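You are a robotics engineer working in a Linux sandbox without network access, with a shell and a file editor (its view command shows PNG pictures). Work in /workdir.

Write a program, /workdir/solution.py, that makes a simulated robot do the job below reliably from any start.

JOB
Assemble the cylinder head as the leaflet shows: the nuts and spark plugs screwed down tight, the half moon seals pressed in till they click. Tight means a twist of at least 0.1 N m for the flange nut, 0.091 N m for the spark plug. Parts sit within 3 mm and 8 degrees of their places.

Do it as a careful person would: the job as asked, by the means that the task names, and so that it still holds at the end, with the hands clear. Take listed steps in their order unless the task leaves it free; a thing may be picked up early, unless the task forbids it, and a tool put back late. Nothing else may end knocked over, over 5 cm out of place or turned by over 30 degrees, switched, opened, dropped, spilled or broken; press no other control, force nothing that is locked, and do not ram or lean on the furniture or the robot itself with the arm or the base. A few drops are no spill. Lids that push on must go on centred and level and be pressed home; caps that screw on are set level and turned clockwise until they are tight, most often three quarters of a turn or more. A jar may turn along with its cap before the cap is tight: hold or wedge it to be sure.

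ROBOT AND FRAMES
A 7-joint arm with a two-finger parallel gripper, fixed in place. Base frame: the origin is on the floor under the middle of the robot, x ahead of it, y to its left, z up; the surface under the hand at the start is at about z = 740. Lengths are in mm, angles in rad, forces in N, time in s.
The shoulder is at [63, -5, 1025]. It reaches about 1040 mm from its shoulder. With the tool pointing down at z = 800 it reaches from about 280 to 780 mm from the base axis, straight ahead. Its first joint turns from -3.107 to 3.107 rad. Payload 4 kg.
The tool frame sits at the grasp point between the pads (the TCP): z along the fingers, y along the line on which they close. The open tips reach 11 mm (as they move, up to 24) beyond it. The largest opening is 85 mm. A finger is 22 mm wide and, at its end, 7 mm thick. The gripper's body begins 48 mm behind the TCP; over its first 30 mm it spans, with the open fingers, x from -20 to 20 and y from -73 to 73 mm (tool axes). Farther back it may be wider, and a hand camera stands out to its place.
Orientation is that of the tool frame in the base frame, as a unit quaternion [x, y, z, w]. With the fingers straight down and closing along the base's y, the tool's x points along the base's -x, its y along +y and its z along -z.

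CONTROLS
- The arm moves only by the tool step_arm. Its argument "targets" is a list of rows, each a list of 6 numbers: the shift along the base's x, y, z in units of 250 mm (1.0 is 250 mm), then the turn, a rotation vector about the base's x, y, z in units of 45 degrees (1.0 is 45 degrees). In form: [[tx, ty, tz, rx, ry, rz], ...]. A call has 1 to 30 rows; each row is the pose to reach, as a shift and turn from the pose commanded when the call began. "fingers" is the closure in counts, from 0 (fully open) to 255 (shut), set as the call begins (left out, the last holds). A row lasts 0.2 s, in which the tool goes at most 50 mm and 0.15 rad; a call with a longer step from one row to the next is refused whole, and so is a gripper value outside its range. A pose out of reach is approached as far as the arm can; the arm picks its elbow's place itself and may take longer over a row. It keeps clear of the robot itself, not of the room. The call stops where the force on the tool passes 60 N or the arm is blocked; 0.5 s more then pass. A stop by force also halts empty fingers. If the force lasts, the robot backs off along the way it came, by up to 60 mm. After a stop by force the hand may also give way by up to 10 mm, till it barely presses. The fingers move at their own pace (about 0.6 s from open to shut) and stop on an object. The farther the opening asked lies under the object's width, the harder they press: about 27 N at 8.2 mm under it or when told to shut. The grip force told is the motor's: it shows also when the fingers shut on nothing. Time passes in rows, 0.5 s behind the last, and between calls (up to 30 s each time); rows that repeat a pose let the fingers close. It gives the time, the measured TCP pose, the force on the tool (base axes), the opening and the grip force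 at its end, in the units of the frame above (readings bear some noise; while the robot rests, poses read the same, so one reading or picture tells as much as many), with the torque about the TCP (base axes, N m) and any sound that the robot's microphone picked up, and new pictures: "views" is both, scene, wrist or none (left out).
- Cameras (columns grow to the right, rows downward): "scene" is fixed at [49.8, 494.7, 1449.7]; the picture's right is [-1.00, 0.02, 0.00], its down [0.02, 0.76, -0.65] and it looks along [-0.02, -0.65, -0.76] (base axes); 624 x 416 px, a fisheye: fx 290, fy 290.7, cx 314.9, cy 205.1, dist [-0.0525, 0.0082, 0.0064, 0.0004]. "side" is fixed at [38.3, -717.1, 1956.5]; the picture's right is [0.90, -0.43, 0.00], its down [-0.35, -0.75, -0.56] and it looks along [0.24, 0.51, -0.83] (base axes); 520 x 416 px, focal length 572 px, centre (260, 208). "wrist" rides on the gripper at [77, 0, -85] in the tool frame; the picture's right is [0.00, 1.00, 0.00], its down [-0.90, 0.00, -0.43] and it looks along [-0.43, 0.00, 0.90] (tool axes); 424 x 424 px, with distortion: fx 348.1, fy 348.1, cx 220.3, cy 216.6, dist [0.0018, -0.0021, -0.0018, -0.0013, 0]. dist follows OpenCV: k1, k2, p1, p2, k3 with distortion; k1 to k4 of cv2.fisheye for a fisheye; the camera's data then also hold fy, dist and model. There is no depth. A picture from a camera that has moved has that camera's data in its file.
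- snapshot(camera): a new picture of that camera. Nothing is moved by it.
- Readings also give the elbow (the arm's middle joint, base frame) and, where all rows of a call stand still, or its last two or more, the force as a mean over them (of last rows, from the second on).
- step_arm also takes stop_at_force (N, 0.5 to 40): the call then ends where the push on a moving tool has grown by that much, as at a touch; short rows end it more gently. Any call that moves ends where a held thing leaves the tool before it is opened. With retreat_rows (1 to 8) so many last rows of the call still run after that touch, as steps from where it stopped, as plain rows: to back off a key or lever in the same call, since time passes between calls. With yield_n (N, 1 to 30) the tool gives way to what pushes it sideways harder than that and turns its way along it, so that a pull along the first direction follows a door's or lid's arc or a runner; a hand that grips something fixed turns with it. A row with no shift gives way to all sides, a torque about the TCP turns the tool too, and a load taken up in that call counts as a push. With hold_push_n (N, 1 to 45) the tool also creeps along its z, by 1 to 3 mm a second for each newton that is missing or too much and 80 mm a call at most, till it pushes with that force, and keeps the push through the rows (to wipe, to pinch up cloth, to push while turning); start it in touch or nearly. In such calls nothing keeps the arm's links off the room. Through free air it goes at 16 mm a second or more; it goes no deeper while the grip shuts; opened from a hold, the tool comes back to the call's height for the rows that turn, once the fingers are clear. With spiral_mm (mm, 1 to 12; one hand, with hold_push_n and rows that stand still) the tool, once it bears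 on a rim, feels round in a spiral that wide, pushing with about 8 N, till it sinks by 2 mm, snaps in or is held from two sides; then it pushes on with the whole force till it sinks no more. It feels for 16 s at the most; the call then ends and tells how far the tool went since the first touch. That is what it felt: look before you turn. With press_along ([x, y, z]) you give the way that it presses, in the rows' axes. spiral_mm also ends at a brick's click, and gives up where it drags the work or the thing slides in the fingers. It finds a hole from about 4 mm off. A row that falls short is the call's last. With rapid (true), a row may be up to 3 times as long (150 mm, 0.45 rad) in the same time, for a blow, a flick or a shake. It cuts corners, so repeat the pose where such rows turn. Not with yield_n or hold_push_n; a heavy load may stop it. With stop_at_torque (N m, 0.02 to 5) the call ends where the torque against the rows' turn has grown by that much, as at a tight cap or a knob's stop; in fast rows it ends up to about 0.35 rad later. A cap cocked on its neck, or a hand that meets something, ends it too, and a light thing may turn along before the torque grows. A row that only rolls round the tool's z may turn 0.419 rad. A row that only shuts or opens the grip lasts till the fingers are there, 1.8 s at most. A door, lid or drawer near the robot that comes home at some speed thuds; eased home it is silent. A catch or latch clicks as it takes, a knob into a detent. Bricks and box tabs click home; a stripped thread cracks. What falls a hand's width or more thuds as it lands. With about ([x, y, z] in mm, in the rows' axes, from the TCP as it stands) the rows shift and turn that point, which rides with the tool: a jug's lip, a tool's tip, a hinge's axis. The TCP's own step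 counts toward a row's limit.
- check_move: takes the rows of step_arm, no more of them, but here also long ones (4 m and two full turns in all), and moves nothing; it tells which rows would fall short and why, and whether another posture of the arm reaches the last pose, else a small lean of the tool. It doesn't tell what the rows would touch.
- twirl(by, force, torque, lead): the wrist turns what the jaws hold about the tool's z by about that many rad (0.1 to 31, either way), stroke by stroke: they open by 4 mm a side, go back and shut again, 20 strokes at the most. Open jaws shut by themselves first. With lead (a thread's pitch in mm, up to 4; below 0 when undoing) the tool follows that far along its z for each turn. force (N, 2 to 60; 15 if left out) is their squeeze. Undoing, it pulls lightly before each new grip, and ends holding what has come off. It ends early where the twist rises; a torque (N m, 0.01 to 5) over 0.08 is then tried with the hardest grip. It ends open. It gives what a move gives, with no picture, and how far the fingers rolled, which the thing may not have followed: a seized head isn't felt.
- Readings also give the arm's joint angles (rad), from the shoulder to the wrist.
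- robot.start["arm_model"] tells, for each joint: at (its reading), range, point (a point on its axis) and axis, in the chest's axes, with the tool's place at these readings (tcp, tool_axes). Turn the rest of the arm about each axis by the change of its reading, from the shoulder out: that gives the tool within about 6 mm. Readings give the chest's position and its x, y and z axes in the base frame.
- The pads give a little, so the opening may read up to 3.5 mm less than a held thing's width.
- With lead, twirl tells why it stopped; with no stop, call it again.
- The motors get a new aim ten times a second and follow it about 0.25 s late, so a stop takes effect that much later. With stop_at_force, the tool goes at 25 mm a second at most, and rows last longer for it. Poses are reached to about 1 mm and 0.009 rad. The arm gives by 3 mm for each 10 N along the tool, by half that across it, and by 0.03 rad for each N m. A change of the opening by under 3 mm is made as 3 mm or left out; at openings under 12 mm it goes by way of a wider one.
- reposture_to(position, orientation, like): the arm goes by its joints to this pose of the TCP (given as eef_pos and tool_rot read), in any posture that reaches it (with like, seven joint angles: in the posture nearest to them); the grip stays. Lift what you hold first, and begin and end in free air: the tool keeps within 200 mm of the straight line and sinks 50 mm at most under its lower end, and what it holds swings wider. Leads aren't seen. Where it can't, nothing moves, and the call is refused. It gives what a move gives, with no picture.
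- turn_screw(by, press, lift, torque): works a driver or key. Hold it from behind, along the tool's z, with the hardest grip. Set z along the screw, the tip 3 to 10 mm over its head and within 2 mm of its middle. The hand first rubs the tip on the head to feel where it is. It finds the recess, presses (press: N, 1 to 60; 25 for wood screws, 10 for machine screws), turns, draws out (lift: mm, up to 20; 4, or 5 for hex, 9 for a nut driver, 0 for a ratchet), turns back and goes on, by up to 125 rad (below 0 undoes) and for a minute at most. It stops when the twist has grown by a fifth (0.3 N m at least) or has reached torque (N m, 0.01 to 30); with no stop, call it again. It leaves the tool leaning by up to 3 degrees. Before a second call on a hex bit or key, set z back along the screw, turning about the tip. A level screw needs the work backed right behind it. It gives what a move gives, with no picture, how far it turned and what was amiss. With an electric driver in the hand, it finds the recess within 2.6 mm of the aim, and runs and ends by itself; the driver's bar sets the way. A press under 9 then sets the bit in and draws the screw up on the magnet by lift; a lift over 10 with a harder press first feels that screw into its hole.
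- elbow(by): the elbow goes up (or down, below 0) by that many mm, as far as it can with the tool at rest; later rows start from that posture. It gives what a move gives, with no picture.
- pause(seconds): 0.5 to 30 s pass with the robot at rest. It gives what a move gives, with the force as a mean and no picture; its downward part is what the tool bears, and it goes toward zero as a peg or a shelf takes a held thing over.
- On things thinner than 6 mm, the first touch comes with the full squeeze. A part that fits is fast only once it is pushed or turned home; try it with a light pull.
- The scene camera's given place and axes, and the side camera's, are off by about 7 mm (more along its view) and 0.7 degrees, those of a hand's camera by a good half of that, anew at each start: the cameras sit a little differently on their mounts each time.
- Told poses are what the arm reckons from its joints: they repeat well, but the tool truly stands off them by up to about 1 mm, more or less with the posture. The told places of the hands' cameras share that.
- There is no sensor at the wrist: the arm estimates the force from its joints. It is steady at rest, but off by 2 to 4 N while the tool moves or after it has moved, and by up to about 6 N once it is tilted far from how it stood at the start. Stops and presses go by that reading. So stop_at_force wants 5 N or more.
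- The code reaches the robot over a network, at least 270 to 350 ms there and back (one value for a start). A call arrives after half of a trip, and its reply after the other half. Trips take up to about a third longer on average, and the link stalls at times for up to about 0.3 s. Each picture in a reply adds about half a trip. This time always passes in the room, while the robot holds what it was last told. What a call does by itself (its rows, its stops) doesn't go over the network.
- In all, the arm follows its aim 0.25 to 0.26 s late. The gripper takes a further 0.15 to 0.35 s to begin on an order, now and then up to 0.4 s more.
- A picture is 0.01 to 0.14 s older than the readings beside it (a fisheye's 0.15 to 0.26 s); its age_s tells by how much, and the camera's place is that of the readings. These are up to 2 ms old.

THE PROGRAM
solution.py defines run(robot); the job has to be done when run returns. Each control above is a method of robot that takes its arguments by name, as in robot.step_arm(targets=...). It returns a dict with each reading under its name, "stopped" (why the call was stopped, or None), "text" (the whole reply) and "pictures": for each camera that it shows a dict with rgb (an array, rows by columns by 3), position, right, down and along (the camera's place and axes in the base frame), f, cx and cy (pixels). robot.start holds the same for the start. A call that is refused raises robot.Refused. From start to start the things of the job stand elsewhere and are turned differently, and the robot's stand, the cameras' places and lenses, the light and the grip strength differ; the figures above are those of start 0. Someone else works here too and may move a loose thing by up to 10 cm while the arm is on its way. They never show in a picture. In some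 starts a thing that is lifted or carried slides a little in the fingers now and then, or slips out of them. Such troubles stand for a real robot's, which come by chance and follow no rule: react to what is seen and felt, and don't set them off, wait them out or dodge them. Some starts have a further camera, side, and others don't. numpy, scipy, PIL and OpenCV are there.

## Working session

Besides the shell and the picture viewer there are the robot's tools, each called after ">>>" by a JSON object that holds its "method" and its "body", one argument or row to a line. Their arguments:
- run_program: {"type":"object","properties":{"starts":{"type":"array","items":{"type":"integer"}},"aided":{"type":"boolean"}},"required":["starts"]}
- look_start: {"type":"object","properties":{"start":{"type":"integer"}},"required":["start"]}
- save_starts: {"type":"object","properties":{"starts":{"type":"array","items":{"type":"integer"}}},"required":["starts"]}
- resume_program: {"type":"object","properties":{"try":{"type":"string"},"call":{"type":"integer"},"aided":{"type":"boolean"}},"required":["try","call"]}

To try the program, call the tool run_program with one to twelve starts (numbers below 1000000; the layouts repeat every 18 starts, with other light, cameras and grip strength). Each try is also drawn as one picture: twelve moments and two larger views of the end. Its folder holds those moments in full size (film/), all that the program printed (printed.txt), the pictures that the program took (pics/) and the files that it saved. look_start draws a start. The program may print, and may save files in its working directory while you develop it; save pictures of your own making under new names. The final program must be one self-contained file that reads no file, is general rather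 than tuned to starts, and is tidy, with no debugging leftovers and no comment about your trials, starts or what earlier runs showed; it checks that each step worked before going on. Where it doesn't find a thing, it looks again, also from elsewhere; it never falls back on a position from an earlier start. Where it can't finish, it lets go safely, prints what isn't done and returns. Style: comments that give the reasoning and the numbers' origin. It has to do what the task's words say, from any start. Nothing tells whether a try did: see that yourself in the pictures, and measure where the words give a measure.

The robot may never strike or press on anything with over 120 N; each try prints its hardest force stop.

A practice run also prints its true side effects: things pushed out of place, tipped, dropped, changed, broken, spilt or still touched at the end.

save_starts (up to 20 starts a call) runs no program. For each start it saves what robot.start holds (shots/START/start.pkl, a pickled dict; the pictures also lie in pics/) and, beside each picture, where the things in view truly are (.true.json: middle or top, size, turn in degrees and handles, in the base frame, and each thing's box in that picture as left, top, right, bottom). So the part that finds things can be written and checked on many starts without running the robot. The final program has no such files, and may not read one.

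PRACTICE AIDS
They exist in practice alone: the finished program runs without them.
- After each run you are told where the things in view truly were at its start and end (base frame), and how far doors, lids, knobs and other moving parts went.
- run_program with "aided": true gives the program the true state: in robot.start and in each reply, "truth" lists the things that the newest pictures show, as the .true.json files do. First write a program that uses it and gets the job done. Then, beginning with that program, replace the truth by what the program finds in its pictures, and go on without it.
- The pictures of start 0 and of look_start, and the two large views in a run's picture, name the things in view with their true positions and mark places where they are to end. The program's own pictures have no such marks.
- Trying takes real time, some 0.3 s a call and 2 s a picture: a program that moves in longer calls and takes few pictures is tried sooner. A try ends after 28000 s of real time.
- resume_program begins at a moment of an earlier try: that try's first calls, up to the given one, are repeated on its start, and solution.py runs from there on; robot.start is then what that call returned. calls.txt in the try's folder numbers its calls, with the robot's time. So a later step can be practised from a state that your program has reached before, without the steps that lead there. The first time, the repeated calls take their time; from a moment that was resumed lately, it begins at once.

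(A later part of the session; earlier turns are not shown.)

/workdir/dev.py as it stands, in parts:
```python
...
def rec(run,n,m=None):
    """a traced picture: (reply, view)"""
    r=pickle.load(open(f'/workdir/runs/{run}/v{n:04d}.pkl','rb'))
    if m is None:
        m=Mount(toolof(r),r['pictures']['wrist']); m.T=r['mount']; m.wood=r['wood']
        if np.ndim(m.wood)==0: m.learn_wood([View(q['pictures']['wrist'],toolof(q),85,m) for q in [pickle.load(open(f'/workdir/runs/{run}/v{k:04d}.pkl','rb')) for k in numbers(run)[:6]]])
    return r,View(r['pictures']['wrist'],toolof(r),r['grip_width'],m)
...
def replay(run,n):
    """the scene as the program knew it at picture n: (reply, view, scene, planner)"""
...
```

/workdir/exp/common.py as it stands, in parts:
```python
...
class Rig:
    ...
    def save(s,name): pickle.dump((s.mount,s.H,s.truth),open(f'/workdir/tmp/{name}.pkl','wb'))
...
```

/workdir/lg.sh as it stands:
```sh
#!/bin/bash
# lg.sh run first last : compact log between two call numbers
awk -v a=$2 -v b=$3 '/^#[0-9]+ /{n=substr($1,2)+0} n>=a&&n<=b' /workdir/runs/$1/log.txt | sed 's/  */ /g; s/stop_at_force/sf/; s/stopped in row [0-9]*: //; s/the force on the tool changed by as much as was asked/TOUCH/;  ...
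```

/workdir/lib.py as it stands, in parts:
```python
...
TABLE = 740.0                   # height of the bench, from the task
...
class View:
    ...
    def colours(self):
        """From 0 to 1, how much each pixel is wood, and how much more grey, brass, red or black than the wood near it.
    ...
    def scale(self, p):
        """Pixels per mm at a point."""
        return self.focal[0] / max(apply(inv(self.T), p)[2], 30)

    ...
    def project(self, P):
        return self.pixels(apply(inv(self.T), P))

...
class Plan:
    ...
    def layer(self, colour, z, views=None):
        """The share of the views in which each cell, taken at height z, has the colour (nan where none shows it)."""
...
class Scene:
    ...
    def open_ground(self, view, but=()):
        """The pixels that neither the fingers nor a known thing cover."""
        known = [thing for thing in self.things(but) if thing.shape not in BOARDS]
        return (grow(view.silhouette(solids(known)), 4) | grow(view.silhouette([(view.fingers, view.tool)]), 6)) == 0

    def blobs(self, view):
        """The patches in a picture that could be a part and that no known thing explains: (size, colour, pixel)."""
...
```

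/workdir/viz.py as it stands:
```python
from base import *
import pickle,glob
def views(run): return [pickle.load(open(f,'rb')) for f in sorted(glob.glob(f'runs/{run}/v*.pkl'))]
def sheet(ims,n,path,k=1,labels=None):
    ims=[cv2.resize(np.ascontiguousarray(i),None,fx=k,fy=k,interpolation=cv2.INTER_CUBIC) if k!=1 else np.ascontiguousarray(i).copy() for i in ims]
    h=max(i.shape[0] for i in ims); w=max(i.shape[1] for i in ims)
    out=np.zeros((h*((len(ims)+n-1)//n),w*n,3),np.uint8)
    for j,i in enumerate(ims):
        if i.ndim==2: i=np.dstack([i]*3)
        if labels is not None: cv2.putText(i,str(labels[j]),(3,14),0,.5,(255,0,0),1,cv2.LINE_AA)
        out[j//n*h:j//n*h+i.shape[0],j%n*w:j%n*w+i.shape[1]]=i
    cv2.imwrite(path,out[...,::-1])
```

View /workdir/tmp/a.png

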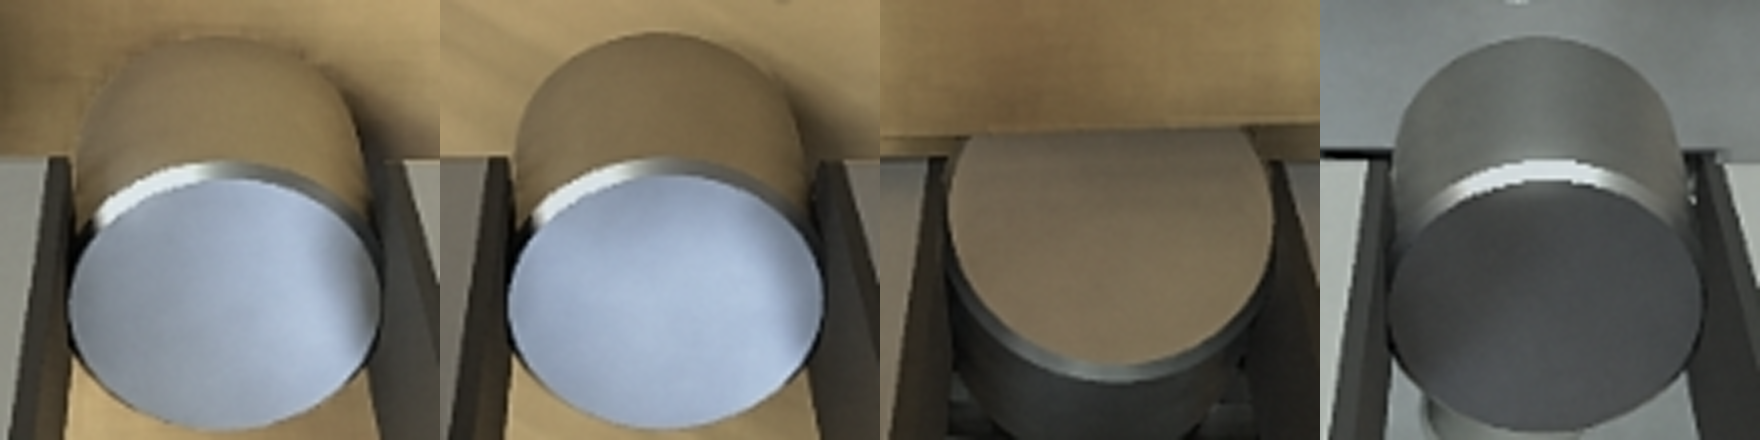

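```bash
cd /workdir && ./lg.sh 018_start2 102 137 170 | grep -v "^#.*look_from" ; for s in 10 17; do grep -i "camshaft\|restag" runs/018_start$s/log.txt | sed 's/  */ /g' | cut -c1-150 | sed -n '/DROPPED cam/,/examine/p'; done
```

```text
#102 342s _carry_drop<set_in<_install_on 6 [161.2 128.5 191.] F [-1.4 0.1 -6.4] w 6.1 
#103 344s _carry_drop<set_in<_install_on 3 {'fingers': 177} [91.8 72.7 191.2] F [-1.1 0.1 0.] w 25.9 heard: thud
!! Trying again: DROPPED camshaft from [576. 270. 919.].
#104 345s recover<_install_on 2 [91.6 72.4 220.7] F [-1.3 -0.1 -1.3] w 25.9 
#105 347s go<look<search_near 6 [87.1 139.9 217.1] F [-1.4 -0.6 0.3] w 85.1 PIC
#106 351s go<look<search_near 13 [-17. 61.5 199.4] F [-0.3 -0.2 -0.8] w 85.1 PIC
 puzzle_out: [392. 188. 781.] camshaft [373.3 215.5 759.5 125.7 -47. -151.1] m0.31 TRUE d=[232.7 30.5 9.5] yaw 60.0 tilt 9
 puzzle_out: [584. -4. 781.] camshaft [557.5 -33.8 805.3 -33.8 -34.1 101.7] m0.42 TRUE d=[48.5 279.8 -36.3] yaw 60.0 tilt 9
 scan: tappet [586.6 212.6 754.7 88. 0.3 -135.] m0.32 TRUE d=[-80.6 37.4 58.3] yaw -10.0 tilt 0
 seek: True
#107 370s go<look<find 15 [401.4 63.5 227.6] F [-2.4 0.3 -0.6] w 85.1 PIC
#108 374s go<look<find 13 [468.6 4.1 215.4] F [-2.4 -0.2 0.7] w 85.1 PIC
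 puzzle_out: [557.46 -33.77 805.27] camshaft [520.9 -34.7 821.4 -26.7 -53.2 35.7] m0.15 TRUE d=[85.1 280.7 -52.4] yaw 60.0 tilt 9
 scan: tappet [625.7 297.4 753.5 10.9 2.9 2.5] m0.38 TRUE d=[-126.7 8.6 59.5] yaw 83.0 tilt 0 tappet [552.9 159.7 752.4 86.5 -0.3 -20.4] m0.47 TRUE d=[-46.9 90.3 60.6] ya
 review: was camshaft [557.5 -33.8 805.3 -33.8 -34.1 101.7] m0.42 TRUE d=[48.5 279.8 -36.3] yaw 60.0 tilt 9 
 now None
 puzzle_out: [-72. 648. 781.] camshaft [-49.1 616.4 768. 12.2 -11.8 -39.5] m0.20 TRUE d=[655.1 -370.4 1.] yaw 60.0 tilt 9
 puzzle_out: [-20. 596. 781.] camshaft [10.6 571.6 791.9 42.4 -35. -26.5] m0.24 TRUE d=[595.4 -325.6 -22.9] yaw 60.0 tilt 9
 scan: tappet [595.4 247.8 751.8 84.6 0.2 44.7] m0.34 TRUE d=[-89.4 2.2 61.2] yaw -10.0 tilt 0 spark plug [647.8 317. 746.9 87. 14. -29.] m0.50 TRUE d=[-424.8 153. 35.1] 
 seek: False
 puzzle_out: [280. 308. 781.] camshaft [278.1 326.7 799.6 22.3 -37.3 -11.] m0.34 TRUE d=[327.9 -80.7 -30.6] yaw 60.0 tilt 9
 puzzle_out: [328. 252. 781.] camshaft [330.7 228.7 750.9 -34.3 -14. 124.7] m0.18 TRUE d=[275.3 17.3 18.1] yaw 60.0 tilt 9
 puzzle_out: [232. 364. 781.] camshaft [210.8 347. 775.4 3.5 -9.9 -12.3] m0.26 TRUE d=[395.2 -101. -6.4] yaw 60.0 tilt 9
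 scan: tappet [597.3 236.7 751.1 88.5 0. 62.1] m0.35 TRUE d=[-91.3 13.3 61.9] yaw -10.0 tilt 0
 seek: True
#123 477s go<look<find 6 [50.8 -156. 209.2] F [-1.3 -0.3 0.6] w 85.1 PIC
#124 481s go<look<find 13 [-33.8 -185.2 222.3] F [-0.3 -0.5 0.2] w 85.1 PIC
 puzzle_out: [278.12 326.71 799.57] camshaft [250.3 319.3 793.5 -79. -41.7 122.] m0.17 TRUE d=[355.7 -73.3 -24.5] yaw 60.0 tilt 9
 review: was camshaft [278.1 326.7 799.6 22.3 -37.3 -11.] m0.34 TRUE d=[327.9 -80.7 -30.6] yaw 60.0 tilt 9 
 now None
 puzzle_out: [612. 460. 781.] camshaft [638.4 483.3 801.6 57.2 -49.6 -104.4] m0.36 TRUE d=[-32.4 -237.3 -32.6] yaw 60.0 tilt 9
 puzzle_out: [524. 560. 781.] camshaft [541.6 595.6 794. 68.6 -51.6 -101.8] m0.38 TRUE d=[64.4 -349.6 -25.] yaw 60.0 tilt 9
 puzzle_out: [220. 340. 781.] camshaft [244.7 311.6 760.3 20.8 -12.4 -42.4] m0.19 TRUE d=[361.3 -65.6 8.7] yaw 60.0 tilt 9
 seek: True
#135 540s go<look<find 15 [-248.2 -2.2 203.2] F [-1.5 -0.7 0.5] w 85.1 PIC
#136 545s go<look<find 22 [-186.5 34. 203.2] F [-1.2 -1.8 -0.2] w 85.1 
#137 549s go<look<find 15 [-157.7 62.7 204.1] F [-2.4 -1.9 -0.1] w 85.1 PIC
 puzzle_out: [541.61 595.63 794.03] camshaft [572.9 584.6 773.8 -136.5 -39.9 160.4] m0.31 TRUE d=[33.1 -338.6 -4.8] yaw 60.0 tilt 9
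 review: was camshaft [541.6 595.6 794. 68.6 -51.6 -101.8] m0.38 TRUE d=[64.4 -349.6 -25.] yaw 60.0 tilt 9 
 now None
!! STUCK no camshaft is to be found
!! Trying again: DROPPED camshaft from [593. 160. 918.].
 puzzle_out (1.6s cpu): [ 652. -116. 781.] camshaft [ 611.8 -106.1 785.5 -49.1 -32.6 130.7] m0.21 TRUE d=[ 29.2 224.1 -16.5] yaw 69.0 tilt 23
 puzzle_out (1.5s cpu): [ 580. -116. 781.] camshaft [ 543.2 -114.5 803.1 -32.7 -9.6 119.3] m0.37 TRUE d=[ 97.8 232.5 -34.1] yaw 69.0 tilt 23
 puzzle_out (5.1s cpu): [640. 128. 781.] camshaft [ 641.1 117.7 768.6 -23. 0.2 -110.9] m0.65 TRUE d=[-0.1 0.3 0.4] yaw 69.0 tilt 23
 review (4.4s cpu): was camshaft [ 641.1 117.7 768.6 -23. 0.2 -110.9] m0.65 TRUE d=[-0.1 0.3 0.4] yaw 69.0 tilt 23 
 now camshaft [ 640.9 117.9 768.4 -22.7 0.1 -110.9] m0.65 TRUE d=[0.1 0.1 0.6] yaw 69.0 tilt 23
 fit reach_for camshaft n1 d=[ 0.2 -0.4 0.1 -0. -0.3 -0.1] m0.67 seen253
 examine (0.1s cpu): camshaft [ 0.2 -0. 0.2 0.2 -0.1 -0. ] 0 TRUE d=[ 0. 0.2 -0. ] yaw 131.0 tilt 0
!! Trying again: DROPPED camshaft from [ 400. -335. 917.].
 puzzle_out (1.4s cpu): [ 480. -104. 781.] camshaft [473.3 -72.8 776.3 -10.9 -13.3 87.7] m0.08 TRUE d=[ -62.3 -299.2 -7.3] yaw 5.0 tilt 68
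 puzzle_out (2.4s cpu): [ 560. -172. 781.] camshaft [ 592.3 -148. 793.8 43.8 -22.5 -129.2] m0.43 TRUE d=[-181.3 -224. -24.8] yaw 5.0 tilt 68
 puzzle_out (6.0s cpu): [ 416. -376. 781.] camshaft [ 411.7 -372.2 768.2 -13.4 -0.3 5.1] m0.49 TRUE d=[-0.7 0.2 0.8] yaw 5.0 tilt 68
 review (0.8s cpu): was camshaft [ 411.7 -372.2 768.2 -13.4 -0.3 5.1] m0.49 TRUE d=[-0.7 0.2 0.8] yaw 5.0 tilt 68 
 now camshaft [ 411.3 -372.3 768.5 68.4 -0.4 5.2] m0.65 TRUE d=[-0.3 0.3 0.5] yaw 5.0 tilt 68
 fit reach_for camshaft n1 d=[ 0.3 0.3 -0.2 -0.3 0.2 -0.3] m0.72 seen246
 examine (0.1s cpu): camshaft [-0.2 0.1 0.2 0.1 -0.1 0. ] 0 TRUE d=[ 0.3 -0.1 -0.2] yaw -82.0 tilt 0
```

```bash
cd /workdir && cat > exp/t35.py <<'EOF'
from dev import *
from PIL import Image
run='018_start2'; ns=[105,106]
r,v,sc,pl=replay(run,ns[-1]); V=[rec(run,n,v.mount)[1] for n in ns]
g=np.nan_to_num(sc.plan.layer('grey',TABLE+43,V),nan=.3)
G=cv2.resize((np.dstack([g]*3)*255).astype(np.uint8)[180:360,250:430],(424,424))
Image.fromarray(np.vstack([np.hstack([w.rgb for w in V]+[G]),np.hstack([(np.dstack([w.colours['grey'],sc.open_ground(w)*.5,w.colours['grey']])*255).astype(np.uint8) for w in V]+[0*G])])).save('tmp/a.png')
EOF
./py exp/t35.py
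```

```text
(no output)
```

View /workdir/tmp/a.png

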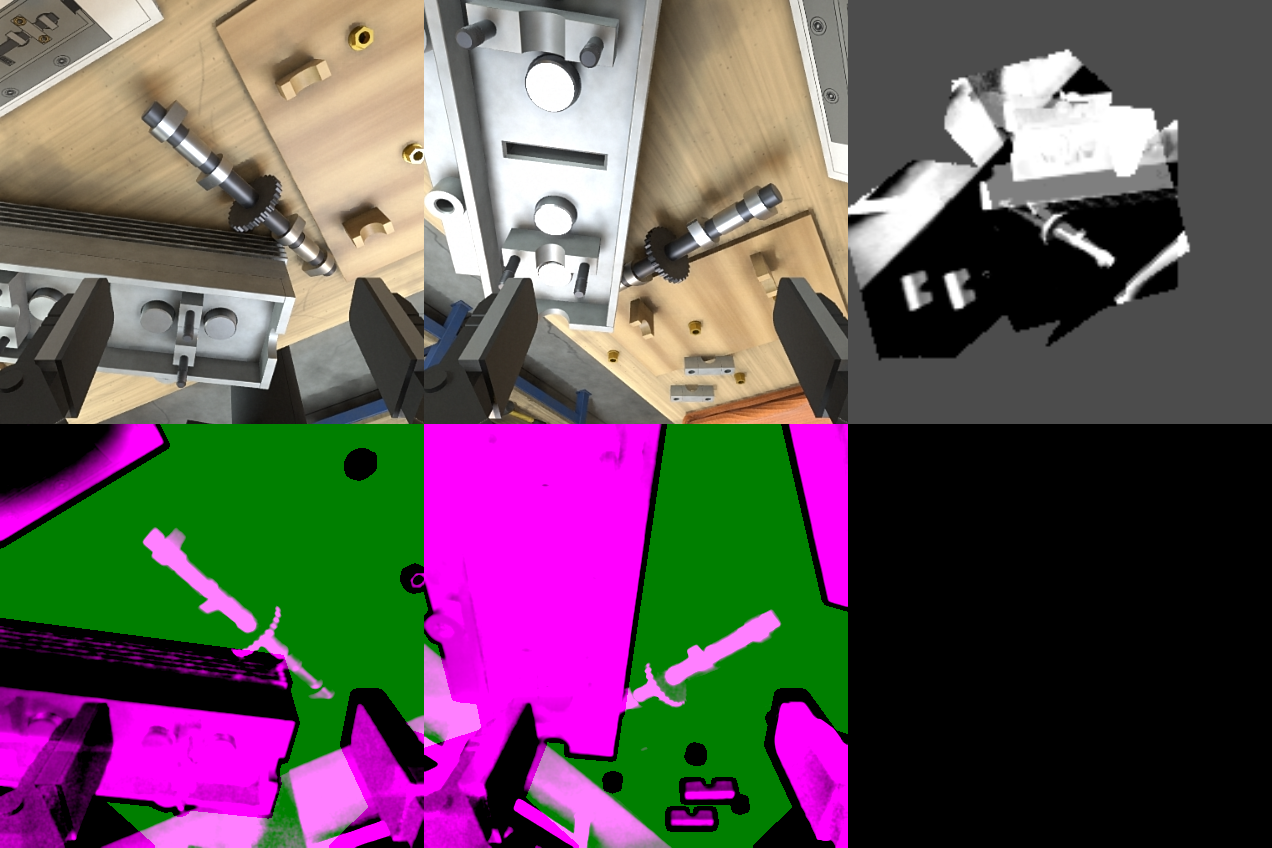

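```bash
cd /workdir && ./lg.sh 018_start17 345 404 200 | grep -v "^#.*look_from\|^#.*go<look"; echo; ./lg.sh 018_start17 415 485 200 | grep -v "^#.*look_from\|^#.*go<look"
```

```text
#345 1756s _carry_drop<set_in<_install_on 1 [-225.2 239.5 67.1] F [0.6 1.1 -0.3] w 14.5 
#346 1757s _carry_drop<set_in<_install_on 3 {'fingers': 150} [-224.7 240.6 157.3] F [0.4 0.5 -1.8] w 35.3 heard: thud
!! Trying again: DROPPED half moon seal from [606. 77. 898.].
#347 1759s recover<_install_on 3 [-224. 244.4 186.5] F [0.4 0.6 -0.7] w 35.3 
 seek: False
 seek: False
 mark_change: half moon seal [396.1 -54.2 820. 0. 0. 0.] m0.15 TRUE d=[-18.1 23.2 10.] yaw 98.0 tilt 0
 review: was spark plug [294.6 67.3 783. -0.2 1. 4.6] m0.52 TRUE d=[0.4 -0.3 -1.] yaw -85.0 tilt 0 
 now spark plug [294.6 67.4 783.5 0.1 0. 4.8] m0.62 TRUE d=[0.4 -0.4 -1.5] yaw -85.0 tilt 0
 review: was spark plug [287.8 137. 783.2 0.4 0.1 5.5] m0.60 TRUE d=[0.2 0. -1.2] yaw -85.0 tilt 0 
 now spark plug [288. 137. 783.5 -0. -0. 5.7] m0.62 TRUE d=[-0. 0. -1.5] yaw -85.0 tilt 0
 review: was spark plug [294.8 67.4 783.1 -0.5 0.2 5.1] m0.59 TRUE d=[0.2 -0.4 -1.1] yaw -85.0 tilt 0 
 now spark plug [294.5 67.3 783.5 0. -0. 65.] m0.65 TRUE d=[0.5 -0.3 -1.5] yaw -85.0 tilt 0
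 review: was spark plug [287.6 136.9 782.9 0.3 0.1 5.1] m0.62 TRUE d=[0.4 0.1 -0.9] yaw -85.0 tilt 0 
 now spark plug [288. 136.8 783.5 -0. -0. 5.2] m0.61 TRUE d=[0. 0.2 -1.5] yaw -85.0 tilt 0
 review: was spark plug [294.7 67.4 782.9 -0.1 0.5 65.] m0.58 TRUE d=[0.3 -0.4 -0.9] yaw -85.0 tilt 0 
 now spark plug [294.7 67.3 783.5 0. 0. 5.3] m0.65 TRUE d=[0.3 -0.3 -1.5] yaw -85.0 tilt 0
 review: was spark plug [287.9 136.8 783. 0.2 0. 5.5] m0.62 TRUE d=[0.1 0.2 -1.] yaw -85.0 tilt 0 
 now spark plug [288. 136.8 783.5 -0. -0. 5.7] m0.61 TRUE d=[0. 0.2 -1.5] yaw -85.0 tilt 0
 review: was spark plug [294.7 67.2 782.7 -0.4 0.1 5.3] m0.60 TRUE d=[0.3 -0.2 -0.7] yaw -85.0 tilt 0 
 now spark plug [294.5 67.3 783.5 0.1 0. 4.3] m0.63 TRUE d=[0.5 -0.3 -1.5] yaw -85.0 tilt 0
 review: was spark plug [287.7 137. 782.9 0.4 0.2 5.2] m0.60 TRUE d=[0.3 0. -0.9] yaw -85.0 tilt 0 
 now spark plug [287.9 137. 783.5 -0. -0. 5.7] m0.62 TRUE d=[0.1 -0. -1.5] yaw -85.0 tilt 0
 review: was spark plug [294.6 67.6 783.2 -0.5 0.4 5.2] m0.60 TRUE d=[0.4 -0.6 -1.2] yaw -85.0 tilt 0 
 now spark plug [294.5 67.4 783.5 -0. 0.1 4.9] m0.64 TRUE d=[0.5 -0.4 -1.5] yaw -85.0 tilt 0
 review: was spark plug [287.7 137. 782.8 0.3 0.2 5.2] m0.60 TRUE d=[0.3 -0. -0.8] yaw -85.0 tilt 0 
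 now spark plug [288.1 136.8 783.5 -0. -0. 5.4] m0.63 TRUE d=[-0.1 0.2 -1.5] yaw -85.0 tilt 0
 review: was spark plug [294.8 67.3 782.9 -0.2 0.1 4.9] m0.58 TRUE d=[0.2 -0.3 -0.9] yaw -85.0 tilt 0 
 now spark plug [294.5 67.5 783.5 0. -0.1 64.9] m0.63 TRUE d=[0.5 -0.5 -1.5] yaw -85.0 tilt 0
 review: was spark plug [287.6 137.1 782.7 0.4 0. 5.1] m0.60 TRUE d=[0.4 -0.1 -0.7] yaw -85.0 tilt 0 
 now spark plug [288. 136.7 783.5 -0. -0. 5.6] m0.62 TRUE d=[-0. 0.3 -1.5] yaw -85.0 tilt 0
 review: was spark plug [294.8 67.1 782.7 -0.1 0.3 65.2] m0.59 TRUE d=[0.2 -0.1 -0.7] yaw -85.0 tilt 0 
 now spark plug [294.5 67.4 783.5 0. 0. 4.7] m0.64 TRUE d=[0.5 -0.4 -1.5] yaw -85.0 tilt 0
 review: was spark plug [287.6 137.1 782.7 0.3 0. 5.6] m0.61 TRUE d=[0.4 -0.1 -0.7] yaw -85.0 tilt 0 
 now spark plug [288.1 136.9 783.5 -0. -0. 5.4] m0.62 TRUE d=[-0.1 0.1 -1.5] yaw -85.0 tilt 0
 review: was spark plug [294.9 67.2 782.5 -0.4 0.2 5.5] m0.60 TRUE d=[0.1 -0.2 -0.5] yaw -85.0 tilt 0 
 now spark plug [294.6 67.4 783.5 0.1 0. 65.] m0.65 TRUE d=[0.4 -0.4 -1.5] yaw -85.0 tilt 0
 review: was spark plug [287.9 136.9 783.3 0.4 0.2 5.1] m0.62 TRUE d=[0.1 0.1 -1.3] yaw -85.0 tilt 0 
 now spark plug [288. 136.8 783.5 -0.1 -0. 5.7] m0.62 TRUE d=[0. 0.2 -1.5] yaw -85.0 tilt 0
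 review: was spark plug [294.8 67.2 782.7 -0.1 0.3 65.4] m0.61 TRUE d=[0.2 -0.2 -0.7] yaw -85.0 tilt 0 
 now spark plug [294.4 67.4 783.5 0. 0. 64.7] m0.65 TRUE d=[0.6 -0.4 -1.5] yaw -85.0 tilt 0
 review: was spark plug [287.5 137.1 782.4 0.3 0.1 5.5] m0.61 TRUE d=[0.5 -0.1 -0.4] yaw -85.0 tilt 0 
 now spark plug [288.2 136.7 783.5 -0.1 -0. 5.3] m0.63 TRUE d=[-0.2 0.3 -1.5] yaw -85.0 tilt 0
 review: was spark plug [294.9 67.1 782.8 -0. 0.4 64.9] m0.61 TRUE d=[0.1 -0.1 -0.8] yaw -85.0 tilt 0 
 now spark plug [294.5 67.3 783.5 0.1 0. 64.6] m0.65 TRUE d=[0.5 -0.3 -1.5] yaw -85.0 tilt 0
 review: was spark plug [287.7 136.9 782.8 0.4 0. 5.1] m0.61 TRUE d=[0.3 0.1 -0.8] yaw -85.0 tilt 0 
 now spark plug [288.1 136.9 783.5 -0.1 -0. 6.] m0.63 TRUE d=[-0.1 0.1 -1.5] yaw -85.0 tilt 0
 review: was spark plug [294.9 67.3 782.6 -0.1 0.4 64.8] m0.59 TRUE d=[0.1 -0.3 -0.6] yaw -85.0 tilt 0 
 now spark plug [294.7 67.1 783.5 0. 0. 4.4] m0.65 TRUE d=[0.3 -0.1 -1.5] yaw -85.0 tilt 0
 review: was spark plug [287.8 136.8 782.9 0.4 0.1 5.5] m0.60 TRUE d=[0.2 0.2 -0.9] yaw -85.0 tilt 0 
 now spark plug [288.2 136.9 783.5 -0. 0. 65.6] m0.62 TRUE d=[-0.2 0.1 -1.5] yaw -85.0 tilt 0
 review: was spark plug [294.9 67.5 783.4 -0.4 0.2 5.4] m0.59 TRUE d=[0.1 -0.5 -1.4] yaw -85.0 tilt 0 
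 now spark plug [294.5 67.3 783.5 0.1 0. 64.9] m0.65 TRUE d=[0.5 -0.3 -1.5] yaw -85.0 tilt 0
 review: was spark plug [287.7 136.8 782.9 0.2 -0.2 64.7] m0.61 TRUE d=[0.3 0.2 -0.9] yaw -85.0 tilt 0 
 now spark plug [288.2 136.8 783.5 -0. -0. 5.6] m0.62 TRUE d=[-0.2 0.2 -1.5] yaw -85.0 tilt 0
 review: was spark plug [294.9 67.3 783. -0. 0.4 65.] m0.60 TRUE d=[0.1 -0.3 -1.] yaw -85.0 tilt 0 
 now spark plug [294.4 67.2 783.5 0.1 -0. 64.7] m0.64 TRUE d=[0.6 -0.2 -1.5] yaw -85.0 tilt 0
!! STUCK no half moon seal is to be found

#415 2033s _carry_drop<set_in<_install_on 9 [-145.7 -78.6 181.5] F [-0.4 0.2 -0.1] w 10.5 
#416 2035s _carry_drop<set_in<_install_on 3 {'fingers': 164} [-60.5 -86.9 182.1] F [-0.2 0.3 -0.6] w 30.0 
!! Trying again: DROPPED spark plug over head from [305. -133. 924.].
#417 2036s recover<_install_on 2 [-60.6 -87. 211.8] F [1.3 0.8 -0.3] w 30.0 
 seek: False
 seek: False
 mark_change: spark plug [299.2 -83.2 796.1 0. 0. 0.] m0.46 TRUE d=[4.8 0.2 23.9] yaw -104.0 tilt 0
 puzzle_out: [299.21 -83.23 796.05] spark plug [304. -82.2 796.1 176.7 -2.3 166.8] m0.00 TRUE d=[0. -0.8 23.9] yaw -104.0 tilt 0
 review: was spark plug [299.2 -83.2 796.1 0. 0. 0.] m0.46 TRUE d=[4.8 0.2 23.9] yaw -104.0 tilt 0 
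 now None
 scan: spark plug [303.1 58.3 754. 89.4 -1.7 44.1] m0.34 TRUE d=[-15.1 78.7 28.] yaw -85.0 tilt 0
 seek: True
 review: was spark plug [287.8 136.9 782.8 0.2 0. 4.8] m0.60 TRUE d=[0.2 0.1 -0.8] yaw -85.0 tilt 0 
 now spark plug [288.2 136.8 783.5 -0.1 -0. 5.5] m0.62 TRUE d=[-0.2 0.2 -1.5] yaw -85.0 tilt 0
 direct: (array([0. , -0. , 22.5, 180. , 0. , 30.]), 20.6)
#432 2115s go<reach_for<pick 2 {'fingers': 193} [-329.7 -65.8 86.4] F [1.2 1. 1.8] w 20.4 PIC
 fit reach_for spark plug n1 d=[-0.2 0.1 0. -0.1 0.2 -0.2] m0.65 seen133
#433 2118s reach_for<pick 9 {'sf': 8} [-328.9 -64.2 41.2] F [0.3 1.3 1.3] w 20.4 
#434 2119s jaws<pick 1 {'fingers': 255} [-328.9 -64.2 41.2] F [0.1 1.5 1.6] w 10.5 PIC
 in_hand: [-0.1 -0. 0. 0.3 -0.8 0.] m0.46 TRUE d=[-0.5 0.7 -1.5] yaw -85.0 tilt 0
#435 2121s pick<_install_on 3 [-329.7 -63.4 71.5] F [0. 0.1 -1.5] w 10.5 
#436 2126s go<carry_to<_carry_drop 18 [-59.9 -86.5 176.1] F [1.5 1.5 0.6] w 10.5 PIC
 in_hand: [-0.1 -0. -0.1 0.2 -0.8 -0.] m0.55 TRUE d=[0.3 -0. -1.3] yaw -142.0 tilt 0
 fit fit_head cylinder head n1 d=[0.2 -0.4 0.2 0. 0. -0.1] m0.76 seen203
#437 2128s set_in<_install_on 6 [-60.2 -85.3 106.1] F [0.8 0.9 0.5] w 10.5 
#438 2130s set_in<_install_on 7 {'sf': 6} [-59.5 -85.9 90.4] F [0.9 -1. 2.1] w 10.5 TOUCH
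#439 2197s screw_down<fasten<_install_on twirl {'by': 31.0, 'lead': 1.25, 'torque': 0.1365} [-60.3 -86.2 86.8] F [0.6 -0.2 -1.] w 16.0 mean force: [-0.03, -0.57, -0.91] fingers rolled: 17.104 strokes:
#440 2248s screw_down<fasten<_install_on twirl {'by': 25.94276509878218, 'lead': 1.25, 'torque': 0.1365} [-60.2 -86.2 85.5] F [0. 0.7 0.2] w 16.0 mean force: [0.73, 0.14, 0.16] fingers rolled: 7.871 s
#441 2250s screw_down<fasten<_install_on 3 [-59.7 -87.1 130.] F [0.3 1. -0.2] w 16.0 
 fit fit_head cylinder head n2 d=[-0.4 -0.1 0. 0. 0. -0.] m0.73 seen549
 measure_head: [398.8 -179.7 740. 0. 0. -81.8] TRUE d=[-0.6 -1. 0.5] yaw -82.0 tilt 0
 examine: spark plug [0.2 0.1 0.3 0.4 0.1 38.8] 0 TRUE d=[-0.3 -0.5 0.2] yaw -132.0 tilt 0
 review: was spark plug [303.1 58.3 754. 89.4 -1.7 44.1] m0.34 TRUE d=[0.9 -141.3 66.] yaw -104.0 tilt 0 
 now None
 seek: False
 seek: False
 mark_change: spark plug [299.1 -82.9 796. 0. 0. 0.] m0.46 TRUE d=[4.9 -0.1 24.] yaw -104.0 tilt 0
 puzzle_out: [299.07 -82.85 796.02] spark plug [303.6 -81.9 793.2 178.2 -1.5 178.1] m0.00 TRUE d=[0.4 -1.1 26.8] yaw -104.0 tilt 0
 review: was spark plug [299.1 -82.9 796. 0. 0. 0.] m0.46 TRUE d=[4.9 -0.1 24.] yaw -104.0 tilt 0 
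 now None
 seek: False
 seek: False
 seek: False
 mark_change: spark plug [299.1 -82.9 796. 0. 0. 0.] m0.45 TRUE d=[4.9 -0.1 24.] yaw -104.0 tilt 0
 puzzle_out: [299.07 -82.85 796.02] spark plug [304. -82.3 796.1 177. -2.3 166.7] m0.00 TRUE d=[0. -0.7 23.9] yaw -104.0 tilt 0
 review: was spark plug [299.1 -82.9 796. 0. 0. 0.] m0.45 TRUE d=[4.9 -0.1 24.] yaw -104.0 tilt 0 
 now None
 seek: False
 scan: spark plug [577.4 490.6 749.7 93.6 -8.6 177.7] m0.34 TRUE d=[-273.4 -573.6 70.3] yaw -104.0 tilt 0
 review: was spark plug [576.5 479.4 746.6 90.6 4.1 -179.1] m0.48 TRUE d=[-272.5 -562.4 73.4] yaw -104.0 tilt 0 
 now None
 review: was spark plug [577.4 490.6 749.7 93.6 -8.6 177.7] m0.34 TRUE d=[-273.4 -573.6 70.3] yaw -104.0 tilt 0 
 now None
!! STUCK no spark plug is to be found
!! The cylinder head is assembled.
```

```bash
cd /workdir && cat > where.py <<'EOF'
# where.py run x y z n1 n2 ... : the pictures with a ring round a point, and the masks
from dev import *
import sys
from PIL import Image
run=sys.argv[1]; p=np.array(sys.argv[2:5],float); ims=[]
for n in map(int,sys.argv[5:]):
    r,v,sc,pl=replay(run,n); im=v.rgb.copy(); c=tuple(v.project(p).astype(int)); cv2.circle(im,c,int(30*v.scale(p)),(255,0,0),1)
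    m=(np.dstack([v.colours['grey'],sc.open_ground(v)*.5,v.colours['grey']])*255).astype(np.uint8)
    for a,col,uv in sc.blobs(v): cv2.circle(m,tuple(uv.astype(int)),12,(255,255,0),1)
    ims.append(np.vstack([im,m]))
Image.fromarray(np.hstack(ims)).save('tmp/a.png')
EOF
./lg.sh 018_start17 348 362 100 | grep "^#"; ./py where.py 018_start17 615 -49 750 348 349 357 
```

```text
#348 1761s go<look<search_near 3 [-234.5 315.1 224.] F [-0.7 -0.3 -0.4] w 85.3 PIC
#349 1765s go<look<search_near 17 [-155.6 213. 223.8] F [-0.8 1.9 -0.5] w 85.3 PIC
#350 1771s look_from_above<portray<search_head 21 [-110.9 14.5 252.] F [1.5 1. -0.1] w 85.3 
#351 1772s look_from_above<portray<search_head 3 [-108.2 3.1 253.] F [-0.5 1.6 0.1] w 85.3 PIC
#352 1776s look_from_above<portray<search_head 15 [-71.4 -20.8 263.] F [0.9 0.4 -0.4] w 85.3 PIC
#353 1779s look_from_above<portray<search_head 7 [114.3 42. 244.4] F [-0.7 -0.1 0.5] w 85.3 PIC
#354 1782s look_from_above<portray<search_head 14 [97.8 -57.3 254.1] F [-0.6 2. -0.4] w 85.3 PIC
#355 1787s go<look<find 13 [-226.8 -54.6 129.9] F [0.2 1.3 0.9] w 85.3 PIC
#356 1791s go<look<find 13 [-267.2 -52.4 135.4] F [2. 0.5 -0.6] w 85.3 PIC
#357 1794s go<look<find 3 [-336.5 -49.5 134.8] F [3.1 0.7 0.5] w 85.3 PIC
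#358 1797s go<look<find 13 [-361.9 -79. 129.7] F [-0.5 1.5 -0.9] w 85.3 PIC
#359 1802s go<look<find 13 [-266.4 -52.5 135.] F [0.2 0.4 -1.] w 85.3 PIC
#360 1806s go<look<find 13 [-227.4 -54. 129.6] F [-1.1 -0.1 0.6] w 85.3 PIC
#361 1811s go<look<find 13 [-337. -49.6 135.2] F [2.8 0.1 -0.6] w 85.3 PIC
#362 1814s go<look<find 13 [-362. -79.4 129.3] F [1.3 1.8 -0.8] w 85.3 PIC
```

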